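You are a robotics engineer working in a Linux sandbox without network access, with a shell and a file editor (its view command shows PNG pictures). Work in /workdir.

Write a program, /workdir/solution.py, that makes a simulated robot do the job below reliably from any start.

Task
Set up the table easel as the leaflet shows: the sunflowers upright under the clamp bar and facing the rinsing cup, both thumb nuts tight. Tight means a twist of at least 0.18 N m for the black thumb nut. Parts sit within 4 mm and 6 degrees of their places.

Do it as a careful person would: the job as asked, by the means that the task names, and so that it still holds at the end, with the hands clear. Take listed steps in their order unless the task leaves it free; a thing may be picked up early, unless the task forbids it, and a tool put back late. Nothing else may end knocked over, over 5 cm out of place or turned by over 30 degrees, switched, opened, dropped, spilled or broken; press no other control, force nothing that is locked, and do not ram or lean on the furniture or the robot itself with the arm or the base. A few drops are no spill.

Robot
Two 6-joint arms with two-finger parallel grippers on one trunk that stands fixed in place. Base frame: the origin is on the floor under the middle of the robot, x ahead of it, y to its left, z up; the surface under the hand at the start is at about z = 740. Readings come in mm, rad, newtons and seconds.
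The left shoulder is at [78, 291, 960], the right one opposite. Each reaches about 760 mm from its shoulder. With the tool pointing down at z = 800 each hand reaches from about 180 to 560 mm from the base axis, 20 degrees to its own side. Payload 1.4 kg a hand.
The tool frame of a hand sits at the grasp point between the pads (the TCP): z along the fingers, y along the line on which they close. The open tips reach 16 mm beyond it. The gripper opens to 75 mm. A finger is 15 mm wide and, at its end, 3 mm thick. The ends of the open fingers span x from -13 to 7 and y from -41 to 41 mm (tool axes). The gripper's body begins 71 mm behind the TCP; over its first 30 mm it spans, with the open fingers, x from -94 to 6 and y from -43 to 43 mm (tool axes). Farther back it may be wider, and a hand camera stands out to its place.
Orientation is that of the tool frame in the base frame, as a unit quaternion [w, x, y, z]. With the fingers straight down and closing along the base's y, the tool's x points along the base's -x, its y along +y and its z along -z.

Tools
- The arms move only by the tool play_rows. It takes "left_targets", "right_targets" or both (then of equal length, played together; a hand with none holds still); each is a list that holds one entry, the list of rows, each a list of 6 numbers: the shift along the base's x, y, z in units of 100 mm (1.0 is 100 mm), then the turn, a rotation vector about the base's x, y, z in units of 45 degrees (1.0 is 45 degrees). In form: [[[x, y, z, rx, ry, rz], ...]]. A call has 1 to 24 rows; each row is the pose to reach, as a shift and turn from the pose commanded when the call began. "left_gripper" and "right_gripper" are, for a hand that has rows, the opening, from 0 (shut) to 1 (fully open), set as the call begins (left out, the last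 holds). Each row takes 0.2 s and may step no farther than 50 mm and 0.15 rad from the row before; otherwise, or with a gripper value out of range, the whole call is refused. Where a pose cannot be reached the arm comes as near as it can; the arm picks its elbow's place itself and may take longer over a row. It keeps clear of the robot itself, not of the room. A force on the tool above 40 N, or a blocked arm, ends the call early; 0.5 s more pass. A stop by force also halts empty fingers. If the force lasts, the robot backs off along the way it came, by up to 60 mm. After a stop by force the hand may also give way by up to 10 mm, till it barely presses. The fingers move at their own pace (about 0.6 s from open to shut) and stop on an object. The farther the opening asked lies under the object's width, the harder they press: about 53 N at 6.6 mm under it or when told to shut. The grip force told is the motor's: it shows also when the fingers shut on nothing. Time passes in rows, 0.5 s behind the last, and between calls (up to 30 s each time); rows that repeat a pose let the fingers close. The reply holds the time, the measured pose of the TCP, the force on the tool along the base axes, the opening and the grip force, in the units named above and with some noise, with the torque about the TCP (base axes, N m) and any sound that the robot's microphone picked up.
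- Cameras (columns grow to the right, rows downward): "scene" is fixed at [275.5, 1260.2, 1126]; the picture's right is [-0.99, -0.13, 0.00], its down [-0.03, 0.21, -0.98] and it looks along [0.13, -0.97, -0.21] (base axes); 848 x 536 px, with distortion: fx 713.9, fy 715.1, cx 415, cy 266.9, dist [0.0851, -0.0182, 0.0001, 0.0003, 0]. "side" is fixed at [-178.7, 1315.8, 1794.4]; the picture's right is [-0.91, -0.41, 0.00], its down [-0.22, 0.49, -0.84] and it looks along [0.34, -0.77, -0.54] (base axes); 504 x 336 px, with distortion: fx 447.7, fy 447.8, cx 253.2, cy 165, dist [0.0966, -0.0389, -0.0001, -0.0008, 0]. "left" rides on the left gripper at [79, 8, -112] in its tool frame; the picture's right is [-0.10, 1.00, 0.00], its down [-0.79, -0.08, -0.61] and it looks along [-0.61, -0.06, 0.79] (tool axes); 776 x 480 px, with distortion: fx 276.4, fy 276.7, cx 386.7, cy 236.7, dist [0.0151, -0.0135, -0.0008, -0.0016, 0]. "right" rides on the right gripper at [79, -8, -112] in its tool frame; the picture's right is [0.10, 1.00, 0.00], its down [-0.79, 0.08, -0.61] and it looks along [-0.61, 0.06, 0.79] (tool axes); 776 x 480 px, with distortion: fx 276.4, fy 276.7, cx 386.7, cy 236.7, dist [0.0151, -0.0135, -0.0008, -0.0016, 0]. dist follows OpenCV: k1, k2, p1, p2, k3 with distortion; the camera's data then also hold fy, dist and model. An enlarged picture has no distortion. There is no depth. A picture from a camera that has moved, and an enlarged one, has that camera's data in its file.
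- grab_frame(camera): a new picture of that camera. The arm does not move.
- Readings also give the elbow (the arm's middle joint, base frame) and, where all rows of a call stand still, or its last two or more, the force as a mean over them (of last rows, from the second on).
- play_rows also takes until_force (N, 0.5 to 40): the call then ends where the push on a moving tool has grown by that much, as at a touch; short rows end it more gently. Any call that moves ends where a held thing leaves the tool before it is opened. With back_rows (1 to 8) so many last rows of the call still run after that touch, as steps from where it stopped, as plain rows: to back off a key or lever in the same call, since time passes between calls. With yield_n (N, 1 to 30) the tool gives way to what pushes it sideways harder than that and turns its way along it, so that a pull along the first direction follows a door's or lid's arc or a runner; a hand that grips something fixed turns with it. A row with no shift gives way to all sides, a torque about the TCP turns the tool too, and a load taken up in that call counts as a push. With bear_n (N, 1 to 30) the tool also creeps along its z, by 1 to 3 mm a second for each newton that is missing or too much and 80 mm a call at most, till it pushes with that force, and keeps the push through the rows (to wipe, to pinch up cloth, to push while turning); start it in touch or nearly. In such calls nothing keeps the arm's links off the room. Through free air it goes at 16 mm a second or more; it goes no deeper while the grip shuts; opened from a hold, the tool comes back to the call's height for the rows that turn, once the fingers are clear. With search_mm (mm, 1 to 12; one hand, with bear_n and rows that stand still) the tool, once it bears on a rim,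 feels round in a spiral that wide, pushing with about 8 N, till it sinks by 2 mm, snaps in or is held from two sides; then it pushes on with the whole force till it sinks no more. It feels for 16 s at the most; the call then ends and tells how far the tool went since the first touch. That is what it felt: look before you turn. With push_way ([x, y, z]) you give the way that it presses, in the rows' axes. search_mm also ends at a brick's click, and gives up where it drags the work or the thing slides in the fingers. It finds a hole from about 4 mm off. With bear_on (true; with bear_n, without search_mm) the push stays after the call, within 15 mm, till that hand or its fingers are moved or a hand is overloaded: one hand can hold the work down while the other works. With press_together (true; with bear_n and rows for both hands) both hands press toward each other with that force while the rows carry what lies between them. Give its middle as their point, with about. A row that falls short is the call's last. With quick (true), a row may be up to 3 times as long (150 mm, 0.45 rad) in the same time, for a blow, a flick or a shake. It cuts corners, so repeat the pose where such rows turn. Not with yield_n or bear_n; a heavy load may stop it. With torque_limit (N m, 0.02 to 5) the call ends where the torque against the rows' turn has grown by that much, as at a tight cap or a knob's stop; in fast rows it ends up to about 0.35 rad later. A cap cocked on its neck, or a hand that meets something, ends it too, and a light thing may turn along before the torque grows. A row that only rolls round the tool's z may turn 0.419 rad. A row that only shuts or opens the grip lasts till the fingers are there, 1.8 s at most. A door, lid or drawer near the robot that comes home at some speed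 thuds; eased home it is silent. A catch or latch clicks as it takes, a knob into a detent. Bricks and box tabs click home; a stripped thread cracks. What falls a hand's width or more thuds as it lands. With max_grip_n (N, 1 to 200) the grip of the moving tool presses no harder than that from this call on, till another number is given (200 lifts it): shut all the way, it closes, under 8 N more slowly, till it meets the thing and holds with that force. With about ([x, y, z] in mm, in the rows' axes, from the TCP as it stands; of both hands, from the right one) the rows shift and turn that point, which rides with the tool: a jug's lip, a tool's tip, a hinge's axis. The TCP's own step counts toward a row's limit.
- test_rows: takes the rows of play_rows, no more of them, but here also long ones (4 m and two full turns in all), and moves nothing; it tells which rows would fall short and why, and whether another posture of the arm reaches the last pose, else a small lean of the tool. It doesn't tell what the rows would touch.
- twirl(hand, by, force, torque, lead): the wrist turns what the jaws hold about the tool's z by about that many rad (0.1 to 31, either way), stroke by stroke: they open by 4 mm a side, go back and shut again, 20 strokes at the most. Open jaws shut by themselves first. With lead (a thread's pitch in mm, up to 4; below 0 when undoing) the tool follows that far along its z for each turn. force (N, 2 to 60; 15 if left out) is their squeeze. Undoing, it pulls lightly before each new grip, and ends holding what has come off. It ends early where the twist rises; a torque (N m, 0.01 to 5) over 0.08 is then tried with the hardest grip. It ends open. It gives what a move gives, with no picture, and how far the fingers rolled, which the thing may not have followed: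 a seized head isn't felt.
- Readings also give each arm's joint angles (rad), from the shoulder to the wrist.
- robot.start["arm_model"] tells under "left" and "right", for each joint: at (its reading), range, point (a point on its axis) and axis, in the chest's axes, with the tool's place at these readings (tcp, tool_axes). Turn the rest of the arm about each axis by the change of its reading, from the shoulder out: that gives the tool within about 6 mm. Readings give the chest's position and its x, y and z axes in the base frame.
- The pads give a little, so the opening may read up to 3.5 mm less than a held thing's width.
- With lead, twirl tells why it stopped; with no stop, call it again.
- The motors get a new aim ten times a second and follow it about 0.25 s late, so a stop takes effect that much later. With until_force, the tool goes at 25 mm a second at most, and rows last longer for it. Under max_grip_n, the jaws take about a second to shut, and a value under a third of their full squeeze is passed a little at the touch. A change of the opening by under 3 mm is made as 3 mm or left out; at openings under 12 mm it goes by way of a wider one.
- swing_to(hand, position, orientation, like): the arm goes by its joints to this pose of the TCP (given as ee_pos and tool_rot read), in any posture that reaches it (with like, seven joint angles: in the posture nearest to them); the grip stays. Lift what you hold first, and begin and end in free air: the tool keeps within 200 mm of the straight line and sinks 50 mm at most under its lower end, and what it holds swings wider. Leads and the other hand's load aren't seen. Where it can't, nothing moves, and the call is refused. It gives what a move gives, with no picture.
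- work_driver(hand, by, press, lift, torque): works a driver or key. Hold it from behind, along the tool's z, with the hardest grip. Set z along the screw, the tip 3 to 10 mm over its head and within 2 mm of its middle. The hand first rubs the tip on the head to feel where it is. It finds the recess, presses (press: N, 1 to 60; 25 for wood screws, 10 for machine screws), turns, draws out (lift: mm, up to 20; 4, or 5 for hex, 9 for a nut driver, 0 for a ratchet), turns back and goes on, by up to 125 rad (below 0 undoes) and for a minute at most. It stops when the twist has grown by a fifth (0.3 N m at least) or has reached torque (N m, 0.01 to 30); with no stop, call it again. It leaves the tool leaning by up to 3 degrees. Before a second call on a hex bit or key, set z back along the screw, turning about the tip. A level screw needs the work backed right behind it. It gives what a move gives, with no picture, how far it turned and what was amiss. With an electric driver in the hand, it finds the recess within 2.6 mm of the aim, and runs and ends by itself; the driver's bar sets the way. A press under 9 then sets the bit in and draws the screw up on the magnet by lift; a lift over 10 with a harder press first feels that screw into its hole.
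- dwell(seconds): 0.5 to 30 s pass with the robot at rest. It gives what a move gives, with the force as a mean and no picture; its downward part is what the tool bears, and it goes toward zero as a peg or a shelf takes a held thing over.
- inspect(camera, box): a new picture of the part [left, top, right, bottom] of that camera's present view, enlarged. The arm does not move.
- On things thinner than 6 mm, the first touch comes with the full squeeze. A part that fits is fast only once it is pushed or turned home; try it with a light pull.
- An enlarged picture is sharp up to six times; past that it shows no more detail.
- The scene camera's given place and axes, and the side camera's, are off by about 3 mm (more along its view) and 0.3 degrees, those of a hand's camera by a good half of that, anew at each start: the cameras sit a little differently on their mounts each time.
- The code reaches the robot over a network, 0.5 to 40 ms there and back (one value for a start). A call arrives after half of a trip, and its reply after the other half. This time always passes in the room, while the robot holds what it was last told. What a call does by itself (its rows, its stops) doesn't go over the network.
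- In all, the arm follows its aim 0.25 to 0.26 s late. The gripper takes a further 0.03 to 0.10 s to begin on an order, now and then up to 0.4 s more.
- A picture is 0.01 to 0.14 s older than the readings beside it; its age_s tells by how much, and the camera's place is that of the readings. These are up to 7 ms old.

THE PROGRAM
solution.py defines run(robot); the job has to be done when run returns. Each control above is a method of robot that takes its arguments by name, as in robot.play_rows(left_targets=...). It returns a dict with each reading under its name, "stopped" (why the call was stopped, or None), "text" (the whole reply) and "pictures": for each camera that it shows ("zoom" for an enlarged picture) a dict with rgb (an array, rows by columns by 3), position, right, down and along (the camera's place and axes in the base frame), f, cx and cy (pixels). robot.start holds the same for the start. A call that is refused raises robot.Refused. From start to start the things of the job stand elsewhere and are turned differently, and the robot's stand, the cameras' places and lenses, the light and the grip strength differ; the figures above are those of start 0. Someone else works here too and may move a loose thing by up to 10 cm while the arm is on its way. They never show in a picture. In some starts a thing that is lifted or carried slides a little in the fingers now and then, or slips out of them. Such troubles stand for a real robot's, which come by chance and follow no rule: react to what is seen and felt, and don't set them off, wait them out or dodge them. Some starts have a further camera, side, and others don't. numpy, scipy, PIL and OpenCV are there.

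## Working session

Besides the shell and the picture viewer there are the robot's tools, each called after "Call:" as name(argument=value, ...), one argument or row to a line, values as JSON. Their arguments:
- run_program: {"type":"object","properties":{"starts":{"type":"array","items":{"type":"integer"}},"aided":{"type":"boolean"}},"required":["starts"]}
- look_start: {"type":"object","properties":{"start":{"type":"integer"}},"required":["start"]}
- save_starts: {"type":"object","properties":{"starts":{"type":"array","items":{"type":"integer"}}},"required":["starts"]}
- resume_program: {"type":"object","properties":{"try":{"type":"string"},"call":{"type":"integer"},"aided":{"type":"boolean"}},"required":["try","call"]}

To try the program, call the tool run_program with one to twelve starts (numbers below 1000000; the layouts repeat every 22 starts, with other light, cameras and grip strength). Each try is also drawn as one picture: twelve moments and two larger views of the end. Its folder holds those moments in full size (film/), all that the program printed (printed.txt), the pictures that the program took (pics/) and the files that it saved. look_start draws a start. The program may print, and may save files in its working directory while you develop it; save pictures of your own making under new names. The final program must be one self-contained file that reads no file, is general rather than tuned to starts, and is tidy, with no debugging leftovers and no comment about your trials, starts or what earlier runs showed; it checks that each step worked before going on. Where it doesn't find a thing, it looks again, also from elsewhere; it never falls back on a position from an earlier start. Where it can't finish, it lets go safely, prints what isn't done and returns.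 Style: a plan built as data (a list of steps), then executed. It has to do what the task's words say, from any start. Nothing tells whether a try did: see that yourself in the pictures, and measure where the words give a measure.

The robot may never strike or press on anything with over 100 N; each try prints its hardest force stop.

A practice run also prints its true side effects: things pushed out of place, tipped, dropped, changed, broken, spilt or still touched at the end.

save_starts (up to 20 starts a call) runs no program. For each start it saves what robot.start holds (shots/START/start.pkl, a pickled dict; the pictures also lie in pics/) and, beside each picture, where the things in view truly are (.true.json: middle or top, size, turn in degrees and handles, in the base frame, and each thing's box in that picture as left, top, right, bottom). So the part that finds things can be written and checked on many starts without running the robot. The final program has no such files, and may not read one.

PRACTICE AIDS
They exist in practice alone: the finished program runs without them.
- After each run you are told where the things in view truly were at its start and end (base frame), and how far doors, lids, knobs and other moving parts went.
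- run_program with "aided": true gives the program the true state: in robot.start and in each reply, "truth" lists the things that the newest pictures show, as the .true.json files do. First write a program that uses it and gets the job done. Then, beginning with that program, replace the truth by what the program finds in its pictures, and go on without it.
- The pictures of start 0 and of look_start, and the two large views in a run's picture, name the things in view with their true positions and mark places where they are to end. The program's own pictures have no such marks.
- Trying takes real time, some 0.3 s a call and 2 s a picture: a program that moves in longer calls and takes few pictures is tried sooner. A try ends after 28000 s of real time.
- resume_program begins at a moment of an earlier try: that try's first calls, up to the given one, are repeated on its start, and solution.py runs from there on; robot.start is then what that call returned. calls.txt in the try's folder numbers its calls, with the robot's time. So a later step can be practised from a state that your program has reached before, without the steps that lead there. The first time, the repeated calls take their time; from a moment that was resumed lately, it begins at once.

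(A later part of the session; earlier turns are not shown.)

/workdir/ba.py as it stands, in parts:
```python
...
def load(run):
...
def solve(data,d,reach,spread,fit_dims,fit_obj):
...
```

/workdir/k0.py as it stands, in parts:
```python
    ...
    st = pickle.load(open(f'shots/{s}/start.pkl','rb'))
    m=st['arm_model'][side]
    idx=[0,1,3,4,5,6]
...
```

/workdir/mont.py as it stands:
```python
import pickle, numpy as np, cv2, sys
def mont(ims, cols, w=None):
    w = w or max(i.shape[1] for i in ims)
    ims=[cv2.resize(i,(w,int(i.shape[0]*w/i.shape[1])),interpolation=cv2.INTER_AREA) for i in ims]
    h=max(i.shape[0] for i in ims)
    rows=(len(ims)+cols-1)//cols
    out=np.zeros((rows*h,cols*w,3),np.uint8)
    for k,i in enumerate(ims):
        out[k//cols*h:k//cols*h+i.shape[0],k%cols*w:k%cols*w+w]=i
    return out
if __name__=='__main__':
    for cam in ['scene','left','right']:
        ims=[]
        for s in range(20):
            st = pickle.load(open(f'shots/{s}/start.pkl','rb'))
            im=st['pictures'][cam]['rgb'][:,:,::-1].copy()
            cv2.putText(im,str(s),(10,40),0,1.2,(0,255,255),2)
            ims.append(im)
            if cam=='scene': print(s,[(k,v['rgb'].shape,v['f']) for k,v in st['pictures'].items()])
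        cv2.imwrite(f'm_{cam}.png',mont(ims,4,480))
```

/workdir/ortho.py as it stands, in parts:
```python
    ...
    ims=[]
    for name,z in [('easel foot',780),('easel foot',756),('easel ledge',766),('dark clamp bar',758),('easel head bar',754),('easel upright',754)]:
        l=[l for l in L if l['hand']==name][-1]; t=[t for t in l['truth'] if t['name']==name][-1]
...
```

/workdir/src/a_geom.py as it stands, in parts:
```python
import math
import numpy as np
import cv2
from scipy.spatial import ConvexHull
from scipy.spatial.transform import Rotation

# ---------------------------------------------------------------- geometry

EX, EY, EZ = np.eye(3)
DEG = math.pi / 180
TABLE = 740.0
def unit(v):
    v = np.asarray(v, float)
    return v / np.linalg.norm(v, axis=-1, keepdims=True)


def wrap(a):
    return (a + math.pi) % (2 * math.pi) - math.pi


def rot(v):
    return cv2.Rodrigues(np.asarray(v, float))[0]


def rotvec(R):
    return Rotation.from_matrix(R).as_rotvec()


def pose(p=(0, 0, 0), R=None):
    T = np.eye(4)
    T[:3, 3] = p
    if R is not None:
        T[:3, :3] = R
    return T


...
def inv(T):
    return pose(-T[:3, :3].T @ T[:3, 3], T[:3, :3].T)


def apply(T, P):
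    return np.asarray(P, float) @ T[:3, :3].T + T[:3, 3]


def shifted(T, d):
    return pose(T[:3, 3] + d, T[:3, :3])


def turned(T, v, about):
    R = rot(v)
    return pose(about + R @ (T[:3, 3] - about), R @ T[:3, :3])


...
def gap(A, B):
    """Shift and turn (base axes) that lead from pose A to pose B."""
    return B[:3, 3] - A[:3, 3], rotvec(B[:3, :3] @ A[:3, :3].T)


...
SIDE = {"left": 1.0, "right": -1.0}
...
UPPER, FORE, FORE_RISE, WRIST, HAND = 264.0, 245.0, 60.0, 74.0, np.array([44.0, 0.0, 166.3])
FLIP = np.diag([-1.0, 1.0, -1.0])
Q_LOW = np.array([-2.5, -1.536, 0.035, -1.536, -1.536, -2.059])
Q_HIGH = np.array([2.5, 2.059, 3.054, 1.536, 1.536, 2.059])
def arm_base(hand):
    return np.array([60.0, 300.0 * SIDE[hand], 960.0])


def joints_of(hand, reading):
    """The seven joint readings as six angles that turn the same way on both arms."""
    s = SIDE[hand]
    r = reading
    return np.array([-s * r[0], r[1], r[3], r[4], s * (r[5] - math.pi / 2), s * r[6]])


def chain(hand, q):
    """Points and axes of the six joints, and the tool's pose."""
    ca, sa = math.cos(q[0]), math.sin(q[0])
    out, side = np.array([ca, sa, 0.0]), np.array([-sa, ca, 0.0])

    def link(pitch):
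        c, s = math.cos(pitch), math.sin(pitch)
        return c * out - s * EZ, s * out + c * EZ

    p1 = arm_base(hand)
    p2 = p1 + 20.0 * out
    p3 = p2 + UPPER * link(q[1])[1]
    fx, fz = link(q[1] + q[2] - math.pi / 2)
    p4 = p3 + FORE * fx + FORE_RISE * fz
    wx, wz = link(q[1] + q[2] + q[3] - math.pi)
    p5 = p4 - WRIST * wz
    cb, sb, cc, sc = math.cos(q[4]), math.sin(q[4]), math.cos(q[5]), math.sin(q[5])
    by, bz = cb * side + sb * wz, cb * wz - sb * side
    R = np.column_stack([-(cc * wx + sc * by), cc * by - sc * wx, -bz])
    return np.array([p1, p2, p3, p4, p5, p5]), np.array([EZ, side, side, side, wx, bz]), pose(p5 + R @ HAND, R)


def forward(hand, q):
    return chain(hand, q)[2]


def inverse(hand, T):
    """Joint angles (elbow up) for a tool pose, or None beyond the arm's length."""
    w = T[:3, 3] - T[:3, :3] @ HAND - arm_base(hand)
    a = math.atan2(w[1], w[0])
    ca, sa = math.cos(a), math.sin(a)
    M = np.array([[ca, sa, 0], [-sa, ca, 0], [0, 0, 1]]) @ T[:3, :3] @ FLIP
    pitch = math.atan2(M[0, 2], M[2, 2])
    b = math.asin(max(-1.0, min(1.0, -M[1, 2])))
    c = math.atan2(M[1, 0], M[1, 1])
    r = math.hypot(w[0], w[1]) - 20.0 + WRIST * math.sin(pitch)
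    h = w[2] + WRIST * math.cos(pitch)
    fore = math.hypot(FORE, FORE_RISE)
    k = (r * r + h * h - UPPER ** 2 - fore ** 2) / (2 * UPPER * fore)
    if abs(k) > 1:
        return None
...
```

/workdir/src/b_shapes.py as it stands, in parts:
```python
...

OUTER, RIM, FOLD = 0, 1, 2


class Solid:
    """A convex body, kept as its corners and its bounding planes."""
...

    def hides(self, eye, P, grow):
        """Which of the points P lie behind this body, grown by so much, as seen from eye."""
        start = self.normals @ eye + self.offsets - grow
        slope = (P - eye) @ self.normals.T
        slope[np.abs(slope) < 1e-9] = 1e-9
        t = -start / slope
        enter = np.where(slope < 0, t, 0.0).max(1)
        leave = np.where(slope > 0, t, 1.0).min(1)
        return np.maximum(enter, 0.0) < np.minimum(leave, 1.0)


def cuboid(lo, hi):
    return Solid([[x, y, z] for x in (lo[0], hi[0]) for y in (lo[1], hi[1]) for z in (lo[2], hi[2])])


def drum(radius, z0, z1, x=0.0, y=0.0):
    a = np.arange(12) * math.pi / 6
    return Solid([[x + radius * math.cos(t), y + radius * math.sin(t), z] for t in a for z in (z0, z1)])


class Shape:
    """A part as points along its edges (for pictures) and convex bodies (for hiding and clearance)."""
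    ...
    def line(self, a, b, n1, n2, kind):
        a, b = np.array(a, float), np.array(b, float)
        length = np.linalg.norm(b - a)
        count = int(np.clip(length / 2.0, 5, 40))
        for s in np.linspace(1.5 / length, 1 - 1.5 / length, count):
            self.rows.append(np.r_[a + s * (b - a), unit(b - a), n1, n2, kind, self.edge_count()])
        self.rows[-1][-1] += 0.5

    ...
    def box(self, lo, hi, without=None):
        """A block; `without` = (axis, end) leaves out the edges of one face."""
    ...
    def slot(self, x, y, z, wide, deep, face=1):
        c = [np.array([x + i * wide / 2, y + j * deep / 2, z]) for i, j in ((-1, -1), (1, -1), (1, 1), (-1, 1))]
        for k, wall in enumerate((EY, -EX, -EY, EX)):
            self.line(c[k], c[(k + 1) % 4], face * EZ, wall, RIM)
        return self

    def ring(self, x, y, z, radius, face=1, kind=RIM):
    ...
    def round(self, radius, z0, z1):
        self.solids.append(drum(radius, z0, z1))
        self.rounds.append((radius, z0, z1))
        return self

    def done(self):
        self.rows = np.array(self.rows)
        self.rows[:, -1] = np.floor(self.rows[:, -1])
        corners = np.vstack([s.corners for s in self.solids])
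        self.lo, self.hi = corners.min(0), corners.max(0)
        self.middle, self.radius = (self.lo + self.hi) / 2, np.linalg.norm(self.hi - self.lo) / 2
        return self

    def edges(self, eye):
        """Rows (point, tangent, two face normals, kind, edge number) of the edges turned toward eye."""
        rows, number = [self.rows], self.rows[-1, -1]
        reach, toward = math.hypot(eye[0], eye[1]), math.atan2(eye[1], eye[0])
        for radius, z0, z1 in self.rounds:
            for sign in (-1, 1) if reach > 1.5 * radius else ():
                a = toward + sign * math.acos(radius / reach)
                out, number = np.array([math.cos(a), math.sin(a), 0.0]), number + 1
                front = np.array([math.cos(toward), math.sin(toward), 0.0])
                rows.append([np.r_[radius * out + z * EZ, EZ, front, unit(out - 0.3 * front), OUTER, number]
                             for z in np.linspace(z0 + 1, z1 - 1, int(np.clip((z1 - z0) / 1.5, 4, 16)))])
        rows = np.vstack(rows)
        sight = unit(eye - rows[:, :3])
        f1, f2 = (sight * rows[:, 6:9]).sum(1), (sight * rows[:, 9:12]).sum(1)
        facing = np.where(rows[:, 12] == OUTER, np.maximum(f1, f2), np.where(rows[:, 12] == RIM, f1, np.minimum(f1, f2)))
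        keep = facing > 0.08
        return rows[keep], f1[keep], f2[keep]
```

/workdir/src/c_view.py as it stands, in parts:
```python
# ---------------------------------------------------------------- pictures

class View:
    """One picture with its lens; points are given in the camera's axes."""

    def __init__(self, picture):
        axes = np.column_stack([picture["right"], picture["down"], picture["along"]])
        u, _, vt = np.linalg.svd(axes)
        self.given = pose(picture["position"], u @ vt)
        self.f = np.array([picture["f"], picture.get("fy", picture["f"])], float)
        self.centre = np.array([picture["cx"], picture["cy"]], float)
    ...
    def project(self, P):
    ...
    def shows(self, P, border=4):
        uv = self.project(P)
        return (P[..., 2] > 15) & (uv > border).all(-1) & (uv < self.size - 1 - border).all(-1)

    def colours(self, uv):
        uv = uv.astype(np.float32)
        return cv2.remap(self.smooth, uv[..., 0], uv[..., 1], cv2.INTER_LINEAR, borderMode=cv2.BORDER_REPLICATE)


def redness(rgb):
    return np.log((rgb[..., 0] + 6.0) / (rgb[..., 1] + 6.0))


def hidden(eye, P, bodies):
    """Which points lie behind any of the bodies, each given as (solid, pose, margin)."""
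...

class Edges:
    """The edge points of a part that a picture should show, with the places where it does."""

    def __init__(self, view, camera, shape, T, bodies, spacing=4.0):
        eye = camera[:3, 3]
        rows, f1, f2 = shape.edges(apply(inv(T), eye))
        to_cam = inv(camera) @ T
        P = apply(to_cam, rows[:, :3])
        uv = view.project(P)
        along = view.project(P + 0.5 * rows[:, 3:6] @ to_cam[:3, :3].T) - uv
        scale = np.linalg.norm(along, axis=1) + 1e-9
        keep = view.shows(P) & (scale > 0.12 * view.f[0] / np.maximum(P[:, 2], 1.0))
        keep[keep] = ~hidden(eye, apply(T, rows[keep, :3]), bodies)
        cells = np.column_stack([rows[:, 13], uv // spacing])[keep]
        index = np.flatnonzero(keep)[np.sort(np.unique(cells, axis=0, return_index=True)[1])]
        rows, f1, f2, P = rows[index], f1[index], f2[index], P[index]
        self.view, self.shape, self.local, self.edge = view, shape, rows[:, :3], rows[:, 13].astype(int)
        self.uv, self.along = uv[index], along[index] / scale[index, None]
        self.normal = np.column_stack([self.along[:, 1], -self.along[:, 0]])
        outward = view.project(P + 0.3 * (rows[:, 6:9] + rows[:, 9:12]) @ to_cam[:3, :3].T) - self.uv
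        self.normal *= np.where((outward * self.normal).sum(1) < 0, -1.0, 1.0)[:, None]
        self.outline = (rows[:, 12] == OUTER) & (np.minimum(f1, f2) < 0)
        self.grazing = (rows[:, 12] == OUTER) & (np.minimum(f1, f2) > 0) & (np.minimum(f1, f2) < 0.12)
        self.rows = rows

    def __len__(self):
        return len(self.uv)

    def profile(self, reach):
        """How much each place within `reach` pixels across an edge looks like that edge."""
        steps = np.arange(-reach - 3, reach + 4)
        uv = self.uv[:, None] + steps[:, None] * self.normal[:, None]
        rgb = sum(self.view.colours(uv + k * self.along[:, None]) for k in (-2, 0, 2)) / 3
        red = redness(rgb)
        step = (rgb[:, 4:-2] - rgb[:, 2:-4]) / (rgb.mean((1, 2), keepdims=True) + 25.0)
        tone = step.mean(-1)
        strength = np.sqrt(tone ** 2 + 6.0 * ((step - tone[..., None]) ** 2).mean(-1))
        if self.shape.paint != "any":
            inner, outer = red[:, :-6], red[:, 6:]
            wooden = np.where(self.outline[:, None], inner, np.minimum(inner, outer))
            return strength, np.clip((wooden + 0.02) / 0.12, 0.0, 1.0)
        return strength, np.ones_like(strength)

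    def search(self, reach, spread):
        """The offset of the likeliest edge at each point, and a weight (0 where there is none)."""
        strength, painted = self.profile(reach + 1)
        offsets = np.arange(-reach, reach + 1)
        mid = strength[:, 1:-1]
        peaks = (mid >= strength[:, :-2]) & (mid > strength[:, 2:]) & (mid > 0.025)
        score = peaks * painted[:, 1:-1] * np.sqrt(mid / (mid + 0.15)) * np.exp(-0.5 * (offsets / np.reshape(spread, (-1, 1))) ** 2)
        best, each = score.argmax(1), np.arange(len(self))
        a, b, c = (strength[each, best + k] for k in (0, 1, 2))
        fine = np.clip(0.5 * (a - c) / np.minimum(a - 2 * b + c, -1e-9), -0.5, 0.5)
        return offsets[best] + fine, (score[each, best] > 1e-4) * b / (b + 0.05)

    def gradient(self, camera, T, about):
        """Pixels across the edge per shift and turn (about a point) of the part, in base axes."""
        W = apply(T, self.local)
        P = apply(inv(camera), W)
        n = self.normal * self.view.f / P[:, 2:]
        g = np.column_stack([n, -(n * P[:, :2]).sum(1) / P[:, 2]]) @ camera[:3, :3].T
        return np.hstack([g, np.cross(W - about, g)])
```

```bash
cd /workdir; python3 - <<'EOF'
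s=open('src/a_geom.py').read()
i=s.index('def chain(')
s=s[:i]+'''def chain(hand, q):
    """Points and axes of the six joints, and the tool's pose, for one posture or an array of them."""
    q = np.asarray(q, float)
    angles = np.stack([q[..., 0], q[..., 1], q[..., 1] + q[..., 2] - math.pi / 2,
                       q[..., 1:4].sum(-1) - math.pi, q[..., 4], q[..., 5]])[..., None]
    c, s = np.cos(angles), np.sin(angles)
    out, side = c[0] * EX + s[0] * EY, c[0] * EY - s[0] * EX
    p1 = arm_base(hand) + 0 * out
    p2 = p1 + 20.0 * out
    p3 = p2 + UPPER * (s[1] * out + c[1] * EZ)
    p4 = p3 + FORE * (c[2] * out - s[2] * EZ) + FORE_RISE * (s[2] * out + c[2] * EZ)
    wx, wz = c[3] * out - s[3] * EZ, s[3] * out + c[3] * EZ
    p5 = p4 - WRIST * wz
    by, bz = c[4] * side + s[4] * wz, c[4] * wz - s[4] * side
    T = np.zeros(q.shape[:-1] + (4, 4))
    T[..., :3, :3] = np.stack([-c[5] * wx - s[5] * by, c[5] * by - s[5] * wx, -bz], -1)
    T[..., :3, 3], T[..., 3, 3] = p5 + T[..., :3, :3] @ HAND, 1.0
    return np.stack([p1, p2, p3, p4, p5, p5], -2), np.stack([EZ + 0 * out, side, side, side, wx, bz], -2), T


def forward(hand, q):
    return chain(hand, q)[2]


def inverse(hand, T):
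    """Joint angles (elbow up) for one tool pose or an array of them; out of reach the elbow is straight."""
    R = T[..., :3, :3]
    w = T[..., :3, 3] - R @ HAND - arm_base(hand)
    a = np.arctan2(w[..., 1], w[..., 0])
    ca, sa, M = np.cos(a)[..., None], np.sin(a)[..., None], R @ FLIP
    m0, m1 = ca * M[..., 0, :] + sa * M[..., 1, :], ca * M[..., 1, :] - sa * M[..., 0, :]
    pitch = np.arctan2(m0[..., 2], M[..., 2, 2])
    r = np.hypot(w[..., 0], w[..., 1]) - 20.0 + WRIST * np.sin(pitch)
    h = w[..., 2] + WRIST * np.cos(pitch)
    fore = math.hypot(FORE, FORE_RISE)
    k = np.clip((r * r + h * h - UPPER ** 2 - fore ** 2) / (2 * UPPER * fore), -1, 1)
    bend = np.arccos(k)
    q2 = np.arctan2(r, h) - np.arctan2(fore * np.sin(bend), UPPER + fore * k)
    q3 = bend + math.atan2(FORE_RISE, FORE)
    return np.stack([a, q2, q3, wrap(pitch + math.pi - q2 - q3), np.arcsin(np.clip(-m1[..., 2], -1, 1)),
                     np.arctan2(m1[..., 0], m1[..., 1])], -1)


def slack(q):
    """How far (rad) a posture is from its nearest limit, a straight elbow or a folded wrist."""
    limits = np.minimum(q - Q_LOW, Q_HIGH - q).min(-1)
    return np.minimum(limits, np.minimum((q[..., 2] - 0.42) * 0.5, (1.4 - np.abs(q[..., 4])) * 0.7))
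'''
s=s.replace('''def pose(p=''','''def skew(v):
    return np.cross(np.eye(3), v)


def pose(p=''')
open('src/a_geom.py','w').write(s)

s=open('src/b_shapes.py').read()
s=s.replace("""        a, b = np.array(a, float), np.array(b, float)
""","""        inward = BEVEL * (n1 + n2) if kind == OUTER else 0.0
        a, b = np.array(a, float) - inward, np.array(b, float) - inward
""").replace("OUTER, RIM, FOLD = 0, 1, 2\n","OUTER, RIM = 0, 1\nBEVEL = 0.15\n")
s=s.replace("np.where(rows[:, 12] == OUTER, np.maximum(f1, f2), np.where(rows[:, 12] == RIM, f1, np.minimum(f1, f2)))","np.where(rows[:, 12] == OUTER, np.maximum(f1, f2), f1)")
s=s.replace("""        self.middle, self.radius = (self.lo + self.hi) / 2, np.linalg.norm(self.hi - self.lo) / 2
""","""        self.middle, self.radius = (self.lo + self.hi) / 2, np.linalg.norm(self.hi - self.lo) / 2
        self.corners = corners
        self.skin = np.vstack([s.skin(11.0) for s in self.solids])
""")
s=s.replace("""    def hides(self""","""    def skin(self, spacing):
        \"\"\"Points spread over the surface, corners included.\"\"\"
        points = [self.corners]
        for a, b, c in self.corners[ConvexHull(self.corners).simplices]:
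            n = int(2 * max(np.linalg.norm(b - a), np.linalg.norm(c - a), np.linalg.norm(c - b)) / spacing) + 1
            u, v = np.divmod(np.arange((n + 1) ** 2), n + 1)
            points.append((a + np.outer(u, b - a) / n + np.outer(v, c - a) / n)[u + v <= n])
        points = np.vstack(points)
        first = np.unique(np.round(points / spacing), axis=0, return_index=True)[1]
        return np.unique(np.vstack([self.corners, points[first]]), axis=0)

    def hides(self""")
s+='''

# The frames of the foot and the bars sit midway between the two posts, with the easel's front toward -y.
POST_X, BEAM_TOP, PLATE_TOP, RECESS_Y = 60.0, 40.0, 18.0, -75.0
SHOULDER, POST_TOP, STUD_TOP = 62.0, 236.0, 258.6
GROOVE_Y = -21.0


def build_shapes():
    foot = Shape("wood").box((-110, -22, 0), (110, 22, BEAM_TOP)).ring(0, RECESS_Y, PLATE_TOP, 25.0)
    foot.box((-90, -110, 0), (90, -22, PLATE_TOP), (1, 1)).box((-90, 22, 0), (90, 60, PLATE_TOP), (1, 0))
    post = Shape("wood").box((-13, -7, 0), (13, 7, SHOULDER), (2, 1)).box((-9, -7, SHOULDER), (9, 7, POST_TOP), (2, 0))
    post.round(2.7, POST_TOP, STUD_TOP).ring(0, 0, STUD_TOP, 2.5, 1, OUTER)
    ledge = Shape("wood").box((-108, -36, 0), (108, 14, 26)).slot(0, GROOVE_Y, 26, 184.2, 16.6)
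    clamp = Shape("dark").box((-82, -38, 0), (82, 14, 18))
    head = Shape("wood").box((-85, -12, 0), (85, 12, 14))
    for s in (-1, 1):
        foot.slot(s * POST_X, 0, BEAM_TOP, 26.8, 14.6)
        ledge.slot(s * POST_X, 0, 26, 19.1, 14.8).slot(s * POST_X, 0, 0, 19.1, 14.8, -1)
        clamp.slot(s * POST_X, 0, 18, 19.1, 14.9).slot(s * POST_X, 0, 0, 19.1, 14.9, -1)
        head.ring(s * POST_X, 0, 14, 3.8).ring(s * POST_X, 0, 0, 3.8, -1)
        post.line((13 * s, -7, SHOULDER), (13 * s, 7, SHOULDER), EZ, s * EX, OUTER)
    cup = Shape("any").round(24, 0, 50).ring(0, 0, 50, 24, 1, OUTER).ring(0, 0, 0.3, 24, -1, OUTER)
    nut = Shape("any").round(13.8, 5, 13).ring(0, 0, 14, 13.2, 1, OUTER).ring(0, 0, 4.2, 13.2, -1, OUTER)
    nut.ring(0, 0, 14, 2.8).solids.append(drum(9, 0, 5))
    leaflet = Shape("any")
    leaflet.solids.append(Solid([[x, y, z] for x in (-210, 210) for y, z in ((0, 0), (152, 264), (192, 0))]))
    up, face = unit([0, 152, 262]), unit([0, -262, 152])
    for s in (-1, 1):
        leaflet.line((210 * s, 0, 2), (210 * s, 152, 264), face, s * EX, OUTER)
    leaflet.line((-210, 0, 2), (210, 0, 2), face, -up, OUTER)
    leaflet.line((-210, 152, 264), (210, 152, 264), face, up, OUTER)
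    shapes = dict(foot=foot, post=post, ledge=ledge, clamp=clamp, head=head, cup=cup, nut=nut, leaflet=leaflet,
                  canvas=Shape("any").box((-90, -7.5, 0), (90, 7.5, 130)),
                  block=Shape("wood").box((-105, -30, 0), (105, 30, 18)))
    return {kind: shape.done() for kind, shape in shapes.items()}


SHAPES = build_shapes()

# ---------------------------------------------------------------- the robot's own shape

FINGER = [(-9, 0, 16), (7, 0, 16), (-9, 3.5, 16), (7, 3.5, 16), (7, 11, -25), (7, 25, -58), (7, 25, -71),
          (7, 0, -71), (-94, 0, -71), (-94, 12, -71), (-94, 0, -63), (-94, 12, -63)]
FINGERS = {s: Solid(np.array(FINGER) * (1, s, 1)) for s in (-1, 1)}
FINGER_SKIN = FINGERS[1].skin(9.0)
PALM = [cuboid((-94, -46, -101), (6, 46, -71)), drum(33, -225, -101, x=-44), cuboid((-20, -12, -130), (80, 12, -114)),
        cuboid((72, -20, -140), (104, 20, -108))]
PALM_SKIN = np.vstack([s.skin(18.0) for s in PALM])
PALM_BALLS = np.array([(-20, 0, -85, 55), (-68, 0, -85, 55), (-44, 0, -135, 38), (-44, 0, -195, 40), (30, 0, -122, 22),
                       (60, 0, -122, 20), (88, 0, -124, 24), (-35, 0, -50, 48), (-5, 0, -10, 32)], float)
BALL = Solid(unit([(i, j, k) for i in (-1, 0, 1) for j in (-1, 0, 1) for k in (-1, 0, 1) if i or j or k]))
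CHEST = cuboid((-90, -440, 780), (168, 440, 862))


def hand_skin(opening):
    side = FINGER_SKIN + (0, opening / 2, 0)
    return np.vstack([side, side * (1, -1, 1), PALM_SKIN])


def arm_balls(points, axes):
    """Centres and radii of balls that cover the links from the shoulder to the wrist."""
    p2, p3, p4, p5 = (points[..., k, :] for k in (1, 2, 3, 4))
    fore = unit(p4 - p3)
    lift = np.cross(fore, axes[..., 1, :])
    centres = [p2 + s * (p3 - p2) for s in (0.0, 0.2, 0.4, 0.6, 0.8, 1.0)]
    centres += [p3 + s * (p4 - p3) + 55 * (1 - s) * lift for s in (0.15, 0.32, 0.49, 0.66, 0.83, 1.0)]
    centres += [p5, p5 + 62 * axes[..., 4, :]]
    return np.stack(centres, -2), np.array([46.0] * 6 + [40.0] * 6 + [38.0, 46.0])
'''
open('src/b_shapes.py','w').write(s)

s=open('src/c_view.py').read()
i=s.index('class Edges')
s=s[:i]+'''class Edges:
    """The edge points of a part that a picture should show."""

    def __init__(self, view, camera, shape, T, bodies):
        eye = camera[:3, 3]
        rows, f1, f2 = shape.edges(apply(inv(T), eye))
        W = apply(T, rows[:, :3])
        W[np.abs(W[:, 2] - TABLE) < 0.45, 2] += 0.3
        P = apply(inv(camera), W)
        turn = camera[:3, :3].T @ T[:3, :3]
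        uv = view.project(P)
        along = view.project(P + 0.5 * rows[:, 3:6] @ turn.T) - uv
        length = np.linalg.norm(along, axis=1) + 1e-9
        scale = view.f[0] / np.maximum(P[:, 2], 1.0)
        grazing = (rows[:, 12] == OUTER) & (np.minimum(f1, f2) > 0) & (np.minimum(f1, f2) < 0.08)
        keep = view.shows(P) & (length > 0.12 * scale) & ~grazing
        keep[keep] = ~hidden(eye, W[keep], bodies)
        cells = np.column_stack([rows[:, 13], uv // 4])[keep]
        index = np.flatnonzero(keep)[np.sort(np.unique(cells, axis=0, return_index=True)[1])]
        rows, f1, f2, P = rows[index], f1[index], f2[index], P[index]
        self.view, self.paint, self.edge = view, shape.paint, rows[:, 13].astype(int)
        self.uv, self.along, self.scale = uv[index], along[index] / length[index, None], scale[index]
        self.normal = np.column_stack([self.along[:, 1], -self.along[:, 0]])
        outward = view.project(P + 0.3 * (rows[:, 6:9] + rows[:, 9:12]) @ turn.T) - self.uv
        self.normal *= np.where((outward * self.normal).sum(1) < 0, -1.0, 1.0)[:, None]
        self.outline = (rows[:, 12] == OUTER) & (np.minimum(f1, f2) < 0)
        self.inner = rows[:, 12] == RIM
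        n = self.normal * view.f / P[:, 2:]
        g = np.column_stack([n, -(n * P[:, :2]).sum(1) / P[:, 2]]) @ camera[:3, :3].T
        self.gradient = np.hstack([g, np.cross(W[index] - apply(T, shape.middle), g)])
        self.noise = np.hypot(0.35, 0.17 * self.scale)
        count = np.bincount(self.edge)[self.edge] if len(index) else np.zeros(0)
        self.share = 1.0 / (1.0 + count / 4.0)

    def __len__(self):
        return len(self.uv)

    def nearest(self, reach):
        """For each point and each whole offset across its edge: the offset and worth of the nearest real edge."""
        steps = np.arange(-reach - 4, reach + 5)
        uv = self.uv[:, None] + steps[:, None] * self.normal[:, None]
        rgb = sum(self.view.colours(uv + k * self.along[:, None]) for k in (-2, 0, 2)) / 3
        change = rgb[:, 4:-2] - rgb[:, 2:-4]
        tone = change.mean(-1)
        size = np.sqrt(tone ** 2 + 6.0 * ((change - tone[..., None]) ** 2).mean(-1))
        a, b, c = size[:, :-2], size[:, 1:-1], size[:, 2:]
        strength = b / (rgb[:, 4:-4].mean(-1) + 25.0)
        worth = (b >= a) & (b > c) & (strength > 0.028) & (b > 0.35 * maximum_filter1d(b, 9, axis=1))
        worth = worth * strength / (strength + 0.05)
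        if self.paint != "any":
            red = redness(rgb)
            inside, outside = red[:, 1:-7], red[:, 7:-1]
            wooden = np.where(self.outline[:, None], inside, np.minimum(inside, outside))
            wooden = np.where(self.inner[:, None], np.maximum(inside, outside), wooden)
            worth = worth * np.clip((wooden + 0.02) / 0.12, 0.0, 1.0)
        worth[worth < 0.15] = 0.0
        place = steps[4:-4] + np.clip(0.5 * (a - c) / np.minimum(a - 2 * b + c, -1e-9), -0.5, 0.5)
        index = np.arange(2 * reach + 1)
        below = np.maximum.accumulate(np.where(worth > 0, index, -1000), axis=1)
        above = np.minimum.accumulate(np.where(worth > 0, index, 1000)[:, ::-1], axis=1)[:, ::-1]
        pick = np.clip(np.where(index - below <= above - index, below, above), 0, 2 * reach)
        return np.take_along_axis(place, pick, 1), np.take_along_axis(worth, pick, 1)


def align(view, camera, shape, T, spread, bodies):
    """Fit a part's edges to a picture, from a pose T whose error (about its middle) has covariance `spread`.

    Returns the pose's error, the information that the picture holds on it and the share of edges found.
    """
    middle = apply(T, shape.middle)
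    stiff = np.linalg.inv(spread + np.diag([1e-4] * 3 + [1e-8] * 3))
    x, around, rng = np.zeros(6), spread, np.random.default_rng(0)
    for stage in range(5):
        edges = Edges(view, camera, shape, shifted(turned(T, x[3:], middle), x[:3]), bodies)
        if len(edges) < 10:
            return None
        G, each = edges.gradient, np.arange(len(edges))
        doubt = np.percentile(np.sqrt(np.maximum(((G @ around) * G).sum(1), 0)), 85)
        reach = int(np.clip(3 * doubt + 3 * edges.noise.max(), 4, 90))
        place, worth = edges.nearest(reach)
        moves = np.zeros((1, 6))
        if doubt > 1.0:
            draws = rng.standard_normal((int(np.clip(14 * doubt, 16, 160)), 6))
            moves = np.vstack([moves, 1.2 * draws @ np.linalg.cholesky(around + 1e-10 * np.eye(6)).T])
        pairs = (G[:, :, None] * G[:, None, :]).reshape(-1, 36)
        for width in (0.5, 0.35, 0.2, 0.1, 0.05, 0.0, 0.0, 0.0) if doubt > 1.0 else (0.0,) * 4:
            at = moves @ G.T
            column = np.clip(np.rint(at).astype(int) + reach, 0, 2 * reach)
            found, soft = place[each, column], np.maximum(edges.noise, 0.4 * width * doubt)
            agree = worth[each, column] / (1 + ((found - at) / (2.5 * soft)) ** 2) ** 2
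            weight = agree * edges.share / soft ** 2
            H, b = (weight @ pairs).reshape(-1, 6, 6), (weight * found) @ G
            moves = np.linalg.solve(H + stiff, (b - stiff @ x)[..., None])[..., 0]
        total = x + moves
        best = np.argmax(agree @ np.sqrt(edges.share) * 1.5 - 0.5 * ((total @ stiff) * total).sum(1))
        pull = b[best] + H[best] @ x
        x, moved = total[best], np.abs(moves[best] @ G.T).max()
        around = spread * (0.15 if moved > 12 and stage < 2 else 0.0) + np.linalg.inv(H[best] + stiff)
        if moved < 0.7:
            break
    hit = (worth[each, column[best]] > 0) & (np.abs(found[best] - at[best]) < 3.0 * edges.noise)
    weights = np.sqrt(edges.share)
    return Fit(x, H[best], pull, float(hit @ weights / weights.sum()), float(hit @ weights))
'''
s=s.replace('class View:','''Fit = namedtuple("Fit", "error information pull found support")


class View:''',1)
open('src/c_view.py','w').write(s)
s=open('src/a_geom.py').read()
s=s.replace("import math\nimport numpy as np\nimport cv2\n","import math\nfrom collections import namedtuple\n\nimport cv2\nimport numpy as np\nfrom scipy.ndimage import maximum_filter1d\n")
open('src/a_geom.py','w').write(s)
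EOF
cat > src/d_world.py <<'EOF'
# ---------------------------------------------------------------- what is known of the scene

PIVOT = np.array([400.0, 0.0, 850.0])
PLAY = np.array([0.12, 0.05, 0.02, 0.03, 0.10, 0.06]) * DEG
WOBBLE = np.array([0.07, 0.07, 0.07, 0.16, 0.13, 0.09]) * DEG
# An arm's errors: joint offsets, their slopes, passing errors, base shift and tilt, camera shift and tilt.
OFFSET, SLOPE, PASSING, BASE, MOUNT = (slice(6 * k, 6 * k + 6) for k in range(5))
ARM_DOUBT = np.r_[np.array([1.2, 0.8, 0.8, 2.0, 2.0, 2.0]) * DEG, np.array([0.2, 0.3, 0.2, 0.3, 0.45, 0.15]) * DEG, WOBBLE,
                  6.0, 6.0, 5.0, 0.4 * DEG, 0.7 * DEG, 1e-5, 1.5, 1.5, 2.2, np.full(3, 0.2 * DEG)]
CAMERA_DOUBT = np.r_[3.0, 3.0, 5.0, np.full(3, 0.3 * DEG)]
PARTS = dict(foot="foot", post1="post", post2="post", ledge="ledge", canvas="canvas", block="block", clamp="clamp",
             head="head", nut1="nut", nut2="nut", cup="cup", leaflet="leaflet")


def doubt(shift, turn):
    """Standard deviations of a pose: millimetres along and degrees about three axes."""
    return np.r_[np.ones(3) * shift, np.ones(3) * turn * DEG]


def carry(T, point=(0, 0, 0)):
    """Maps a small shift and turn in a frame's own axes, about a point of it, to one about PIVOT in base axes."""
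    R = T[:3, :3]
    return np.block([[R, skew(apply(T, point) - PIVOT) @ R], [np.zeros((3, 3)), R]])


def nudge(T, x, point=(0, 0, 0)):
    R, point = rot(x[3:]), np.asarray(point, float)
    return T @ pose(x[:3] + point - R @ point, R)


class Part:
    def __init__(self, name, kind, first):
        self.name, self.kind, self.shape = name, kind, SHAPES[kind]
        self.at = slice(first, first + 6)
        self.parent = self.local = None
        self.fitted = False

    @property
    def known(self):
        return self.local is not None


class World:
    """A Kalman filter over the arms' errors, the cameras' errors and the poses of the parts."""

    def __init__(self, start):
        self.arm = {"left": 0, "right": 30}
        self.fixed = {"scene": slice(60, 66), "side": slice(66, 72)}
        self.parts = {name: Part(name, kind, 72 + 6 * k) for k, (name, kind) in enumerate(PARTS.items())}
        self.x = np.zeros(72 + 6 * len(PARTS))
        self.P = np.diag(np.r_[ARM_DOUBT, ARM_DOUBT, CAMERA_DOUBT, CAMERA_DOUBT, np.ones(6 * len(PARTS))] ** 2)
        self.lens = {name: View(picture) for name, picture in start["pictures"].items()}
        self.q, self.play, self.mount, self.opening = {}, {}, {}, {}
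        for hand in SIDE:
            self.errors(hand)[OFFSET][1], self.errors(hand)[BASE][4] = 0.6 * DEG, -0.8 * DEG
            self.q[hand], self.play[hand] = joints_of(hand, start["arm_model"][hand]["at"]), np.zeros(6)
            self.mount[hand] = inv(forward(hand, self.q[hand])) @ self.lens[hand].given
            self.opening[hand] = start[hand + "_width"]

    def errors(self, hand):
        return self.x[self.arm[hand]:self.arm[hand] + 30]

    def present(self):
        return [part for part in self.parts.values() if part.known]

    def held(self, hand):
        return next((part for part in self.parts.values() if part.parent == hand), None)

    # The arms

    @staticmethod
    def bends(q):
        bend = q - (0.0, 0.4, 1.5, 1.0, 0.0, 0.0)
        bend[..., 3] = np.tanh(3 * (math.pi - q[..., 1:4].sum(-1)) - 1.0)
        return bend

    def twist(self, hand, q):
        e = self.errors(hand)
        return e[OFFSET] + e[SLOPE] * self.bends(q) + e[PASSING] + self.play[hand]

    def base(self, hand):
        return nudge(np.eye(4), self.errors(hand)[BASE], arm_base(hand))

    def tool(self, hand, q=None):
        """The tool's true pose at these joint readings."""
        q = self.q[hand] if q is None else q
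        return self.base(hand) @ forward(hand, q + self.twist(hand, q))

    def joints(self, hand, T):
        """The joint readings at which the tool truly has this pose."""
        q = inverse(hand, inv(self.base(hand)) @ T)
        return q - self.twist(hand, q - self.twist(hand, q))

    def moved(self, hand, q):
        step = q - self.q[hand]
        self.q[hand] = q
        self.play[hand] = np.clip(self.play[hand] - step, -PLAY, PLAY)
        kept = np.exp(-np.maximum(np.abs(step) - 0.0012, 0) / 0.06 - max(np.linalg.norm(step) - 0.003, 0) / 0.3)
        i = np.arange(6) + self.arm[hand] + PASSING.start
        self.x[i] *= kept
        self.P[i] *= kept[:, None]
        self.P[:, i] *= kept
        self.P[i, i] += WOBBLE ** 2 * (1 - kept ** 2)

    # Frames: a hand's name, a part, or None for the room

    def place(self, frame):
        if frame is None:
            return np.eye(4)
        return self.tool(frame) if isinstance(frame, str) else self.place(frame.parent) @ frame.local

    def sensitivity(self, frame):
        if isinstance(frame, Part):
            J = self.sensitivity(frame.parent)
            J[:, frame.at] = carry(self.place(frame), frame.shape.middle)
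            return J
        J = np.zeros((6, len(self.x)))
        if frame is not None:
            q, base = self.q[frame], self.base(frame)
            points, axes, _ = chain(frame, q + self.twist(frame, q))
            axes = axes @ base[:3, :3].T
            joints = np.vstack([np.cross(axes, PIVOT - apply(base, points)).T, axes.T])
            J[:, self.arm[frame]:self.arm[frame] + 24] = np.hstack(
                [joints, joints * self.bends(q), joints, carry(base, arm_base(frame))])
        return J

    def camera(self, name):
        if name in SIDE:
            return nudge(self.tool(name) @ self.mount[name], self.errors(name)[MOUNT])
        return nudge(self.lens[name].given, self.x[self.fixed[name]])

    def camera_sensitivity(self, name):
        J = self.sensitivity(name if name in SIDE else None)
        at = slice(self.arm[name] + MOUNT.start, self.arm[name] + MOUNT.stop) if name in SIDE else self.fixed[name]
        J[:, at] = carry(self.camera(name))
        return J

    def spread(self, a, b, point):
        """The covariance of frame a's pose against frame b's, about a point, in base axes."""
        J = np.linalg.solve(carry(pose(point)), self.sensitivity(a) - self.sensitivity(b))
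        return J @ self.P @ J.T

    # Changing what is known

    def put(self, part, parent, local, sigma):
        part.parent, part.local = parent, local
        self.P[part.at] = self.P[:, part.at] = 0.0
        self.loosen(part, sigma)

    def loosen(self, part, sigma, about=None):
        A = np.eye(6)
        if about is not None:
            A[:3, 3:] = skew(np.asarray(about) - part.shape.middle)
        self.P[part.at, part.at] += A @ np.diag(np.square(sigma)) @ A.T

    def attach(self, part, parent):
        T = self.place(part)
        A = np.eye(len(self.x))
        A[part.at] += np.linalg.solve(carry(T, part.shape.middle), self.sensitivity(part.parent) - self.sensitivity(parent))
        self.P = A @ self.P @ A.T
        part.parent, part.local = parent, inv(self.place(parent)) @ T

    def learn(self, J, information, pull):
        PJ = self.P @ J.T
        gain = PJ @ np.linalg.inv(np.eye(len(J)) + information @ J @ PJ)
        dx = gain @ pull
        self.P -= gain @ information @ PJ.T
        self.P = (self.P + self.P.T) / 2
        self.x[:72] += dx[:72]
        for part in self.present():
            part.local = nudge(part.local, dx[part.at], part.shape.middle)

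    def assume(self, part, frame, local, sigma, about=None):
        """Take in that a part has this pose in a frame, to within sigma in its own axes."""
        about = part.shape.middle if about is None else np.asarray(about, float)
        T, wanted = self.place(part), self.place(frame) @ local
        J = np.linalg.solve(carry(T, about), self.sensitivity(part) - self.sensitivity(frame))
        error = np.r_[apply(inv(T) @ wanted, about) - about, rotvec(T[:3, :3].T @ wanted[:3, :3])]
        self.learn(J, np.diag(sigma ** -2.0), error / sigma ** 2)

    # Pictures

    def arm_bodies(self, hand, q=None, margin=6.0, opening=None):
        q = self.q[hand] if q is None else q
        T, half = self.tool(hand, q), (self.opening[hand] if opening is None else opening) / 2
        bodies = [(FINGERS[s], T @ pose((0, s * half, 0)), margin / 3) for s in (-1, 1)]
        bodies += [(solid, T, margin) for solid in PALM]
        centres, radii = arm_balls(*chain(hand, q + self.twist(hand, q))[:2])
        return bodies + [(BALL, pose(c), r) for c, r in zip(apply(self.base(hand), centres), radii)]

    def screens(self, camera):
        """Everything that may stand in a camera's way."""
        bodies = [(solid, self.place(part), -0.6) for part in self.present() for solid in part.shape.solids]
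        for hand in SIDE:
            arm = self.arm_bodies(hand)
            bodies += arm[:4] + arm[6:] if hand == camera else arm
        return bodies + [(CHEST, np.eye(4), 5.0)]

    def fit(self, view, camera, part, bodies=None):
        T = self.place(part)
        J = np.linalg.solve(carry(pose(apply(T, part.shape.middle))),
                            self.sensitivity(part) - self.camera_sensitivity(camera))
        return J, align(view, self.camera(camera), part.shape, T, J @ self.P @ J.T, bodies or self.screens(camera))

    def see(self, view, camera, parts=None):
        """Refine the parts from a picture; tells for each that should show whether it did."""
        result, bodies = {}, self.screens(camera)
        for part in parts or sorted(self.present(), key=lambda p: (p.shape.paint == "any", -p.shape.radius)):
            J, fit = self.fit(view, camera, part, bodies)
            if fit is None:
                continue
            result[part.name] = fit
            if fit.found > 0.6:
                floor = np.diag(doubt(0.08, 0.04) ** 2)
                soften = np.linalg.inv(np.eye(6) + fit.information @ floor) * (0.3 if part.kind in ("leaflet", "canvas") else 1)
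                self.learn(J, soften @ fit.information, soften @ fit.pull)
                if np.abs(fit.error[:3]).max() > 1.0:
                    bodies = self.screens(camera)
        return result
EOF
cat > off.py <<'EOF'
import pickle, sys, time, glob, json
for f in sorted(glob.glob('/workdir/src/*.py')): exec(compile(open(f).read(),f,'exec'))
np.set_printoptions(precision=2,suppress=True,linewidth=170)
exec(open('/workdir/exp/aid.py').read())
from mont import mont
EOF
cat > exp/aid.py <<'EOF'
KIND={'easel foot':'foot','easel upright':'post','easel ledge':'ledge','dark clamp bar':'clamp','easel head bar':'head','sunflower canvas':'canvas','canvas block':'block','rinsing cup':'cup','black thumb nut':'nut','leaflet':'leaflet'}
def truth_pose(t):
    k=KIND[t['name']]; R=rot(EZ*t['yaw']*DEG)
    if t['tilt']>45: R=R@rot(-EX*math.pi/2)
    T=pose(np.array(t['centre'])-R@SHAPES[k].middle,R)
    T[2,3]=TABLE+(7 if k=='post' else 6 if k=='canvas' else 0)
    return k,T
def aid_init(w,things,sig=2.0):
    seen=set()
    for t in things:
        key=(t['name'],tuple(t['centre']))
        if t['name'] not in KIND or key in seen: continue
        seen.add(key); k,T=truth_pose(t)
        p=[p for p in w.parts.values() if p.kind==k and not p.known]
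        if p: w.put(p[0],None,T,doubt([sig,.05,sig],[.02,1,.02]) if k=='post' else doubt([sig,sig,.05],[.02,.02,1]) if k!='canvas' else doubt([sig,sig,.3],[2,.1,1]))
    if not w.parts['block'].known: w.put(w.parts['block'],None,shifted(w.parts['canvas'].local,-6*EZ),doubt([sig,sig,.05],[.02,.02,1]))
def overlay(w,view,camera,parts=None):
    im=view.rgb[:,:,::-1].copy(); B=w.screens(camera); C=w.camera(camera)
    for p in parts or w.present():
        E=Edges(view,C,p.shape,w.place(p),B)
        if not len(E): continue
        pl,wo=E.nearest(4); ok=(wo[:,4]>0)&(np.abs(pl[:,4])<3*E.noise)
        for uv,o in zip(E.uv,ok): cv2.circle(im,tuple((uv*16).astype(int)),14,(0,255,0) if o else (0,0,255),-1,cv2.LINE_AA,4)
    return im
EOF
cat > t_ekf.py <<'EOF'
exec(open('/workdir/off.py').read())
L=pickle.load(open(f'runs/{sys.argv[1]}/log.pkl','rb')); w=World(L['start'])
aid_init(w,[t for l in L['log'] for t in l['truth']])
ims=[]
for n,l in enumerate(L['log']):
    for h in SIDE: w.moved(h,joints_of(h,l['read'][h+'_joint angles']))
    cam='scene' if l['kind']=='scenezoom' else l['hand']; v=View(l['pic']); t=time.time()
    C=w.camera(cam); r=w.see(v,cam); a,b=gap(C,w.camera(cam))
    if n<3 or 11<=n<19 or 45<n<62: print(n,l['kind'],cam,f'{time.time()-t:.2f}s',np.linalg.norm(a).round(1),(np.linalg.norm(b)/DEG).round(2),{k:round(f.found,2) for k,f in r.items()})
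    if n in (0,11,55,57): ims.append(overlay(w,v,cam))
for h in SIDE: e=w.errors(h); print(e[OFFSET]/DEG,e[BASE][:3],e[BASE][3:]/DEG,e[MOUNT][:3],np.sqrt(np.diag(w.P))[w.arm[h]+24:w.arm[h]+27])
for k,cam in ((0,'right'),):
    im=ims[-1]
    for s,T,g in w.arm_bodies(cam)[:3]:
        uv=w.lens[cam].project(apply(inv(w.camera(cam))@T,s.corners)); cv2.polylines(im,[cv2.convexHull(uv.astype(np.int32))],True,(255,255,0))
cv2.imwrite('v.png',mont(ims,2,700))
EOF
timeout 500 python3 t_ekf.py 006_start0
```

```text
0 scenezoom scene 0.11s 4.4 0.08 {'foot': 0.92, 'post1': 0.85, 'post2': 0.92, 'block': 1.0, 'clamp': 0.98, 'canvas': 1.0, 'cup': 1.0}
1 scenezoom scene 0.06s 0.4 0.02 {'foot': 0.95, 'post1': 0.91, 'post2': 0.98, 'ledge': 1.0, 'block': 0.99, 'clamp': 0.96, 'head': 1.0, 'leaflet': 0.83, 'canvas': 1.0, 'cup': 0.93, 'nut1': 1.0, 'nut2': 1.0}
2 scenezoom scene 0.04s 0.2 0.01 {'foot': 0.95, 'post1': 0.9, 'post2': 0.89, 'block': 0.94, 'clamp': 0.99, 'head': 1.0, 'leaflet': 0.74, 'cup': 0.95}
11 full left 0.06s 7.2 4.25 {'foot': 0.86, 'post1': 0.65, 'post2': 0.85, 'leaflet': 0.53}
12 zoom left 0.03s 0.3 0.01 {'foot': 0.97, 'post1': 0.75, 'leaflet': 0.4}
13 full left 0.05s 1.2 1.28 {'foot': 0.9, 'ledge': 0.95, 'block': 0.91, 'clamp': 0.99, 'leaflet': 0.83, 'canvas': 0.91}
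14 zoom left 0.03s 0.4 0.04 {'foot': 0.97, 'ledge': 0.95, 'block': 0.96, 'clamp': 0.99, 'leaflet': 0.75, 'canvas': 0.76}
15 full left 0.04s 3.0 0.36 {'foot': 0.98, 'post1': 0.82, 'post2': 0.83, 'ledge': 1.0, 'block': 0.96, 'clamp': 1.0, 'leaflet': 1.0, 'canvas': 0.99, 'cup': 0.8}
16 zoom left 0.03s 0.2 0.03 {'foot': 0.94, 'post1': 0.77, 'leaflet': 0.87}
17 full left 0.04s 2.0 0.38 {'foot': 0.88, 'post1': 0.86, 'post2': 0.96, 'ledge': 0.85, 'block': 0.91, 'clamp': 0.95, 'leaflet': 0.99, 'canvas': 0.89}
18 zoom left 0.03s 0.2 0.04 {'foot': 0.98, 'post1': 0.86, 'block': 1.0, 'clamp': 1.0, 'leaflet': 0.68}
46 zoom left 0.03s 0.3 0.03 {'foot': 1.0, 'block': 1.0, 'clamp': 0.79, 'leaflet': 0.95}
47 full left 0.03s 0.6 0.1 {'foot': 0.98, 'ledge': 0.75, 'block': 0.74, 'clamp': 0.96, 'leaflet': 0.48, 'canvas': 0.88}
48 zoom left 0.03s 0.1 0.07 {'foot': 0.97, 'ledge': 0.9, 'block': 0.93, 'clamp': 0.99, 'leaflet': 0.78, 'canvas': 0.91}
49 full left 0.03s 0.3 0.12 {'foot': 0.95, 'post1': 0.74, 'post2': 0.73, 'block': 0.94, 'clamp': 1.0, 'leaflet': 0.72, 'canvas': 0.95}
50 zoom left 0.03s 0.3 0.03 {'foot': 0.98, 'post1': 0.82, 'block': 1.0, 'leaflet': 0.94}
51 full left 0.03s 0.3 0.1 {'foot': 0.91, 'post1': 0.87, 'post2': 0.71, 'ledge': 0.88, 'block': 0.92, 'clamp': 0.89, 'leaflet': 0.52, 'canvas': 0.93}
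52 zoom left 0.03s 0.5 0.09 {'foot': 0.96, 'block': 0.73, 'clamp': 0.99, 'leaflet': 0.77}
53 full left 0.04s 1.0 0.17 {'foot': 1.0, 'post1': 0.0, 'post2': 0.68, 'ledge': 0.99, 'block': 0.92, 'clamp': 0.69, 'leaflet': 0.57, 'canvas': 0.93}
54 zoom left 0.03s 0.4 0.04 {'foot': 0.99, 'block': 1.0, 'clamp': 0.97, 'leaflet': 0.7}
55 full right 0.06s 2.8 2.85 {'foot': 0.99, 'post1': 0.92, 'post2': 0.88, 'head': 0.92, 'leaflet': 0.5, 'cup': 0.67, 'nut1': 0.96, 'nut2': 0.98}
56 zoom right 0.03s 1.3 0.21 {'foot': 0.99, 'post1': 0.69, 'post2': 0.89, 'leaflet': 1.0}
57 full right 0.04s 1.8 0.42 {'foot': 0.99, 'post1': 0.8, 'post2': 0.8, 'head': 0.79, 'leaflet': 0.58, 'cup': 0.9, 'nut1': 0.96, 'nut2': 0.93}
58 zoom right 0.03s 0.4 0.06 {'foot': 1.0, 'post1': 0.71, 'leaflet': 0.87}
59 full right 0.04s 1.7 0.42 {'foot': 0.95, 'post1': 0.09, 'post2': 0.0, 'block': 0.4, 'leaflet': 0.71, 'canvas': 0.96}
60 zoom right 0.03s 0.3 0.03 {'foot': 0.98, 'leaflet': 0.78}
61 full right 0.04s 1.2 0.28 {'foot': 0.99, 'post1': 0.32, 'post2': 0.76, 'ledge': 1.0, 'block': 0.92, 'clamp': 1.0, 'leaflet': 0.72, 'canvas': 0.89}
[ 0.05  0.32  0.44  2.93 -1.75  2.97] [12.79  7.58 -1.23] [-0.06 -0.69  0.  ] [ 0.36 -0.01 -1.19] [0.44 0.33 0.25]
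[ 0.44  0.66  0.03  0.09 -2.17  1.58] [0.28 3.95 0.32] [ 0.21 -0.71  0.  ] [ 1.13 -0.45  0.11] [0.43 0.3  0.3 ]
```

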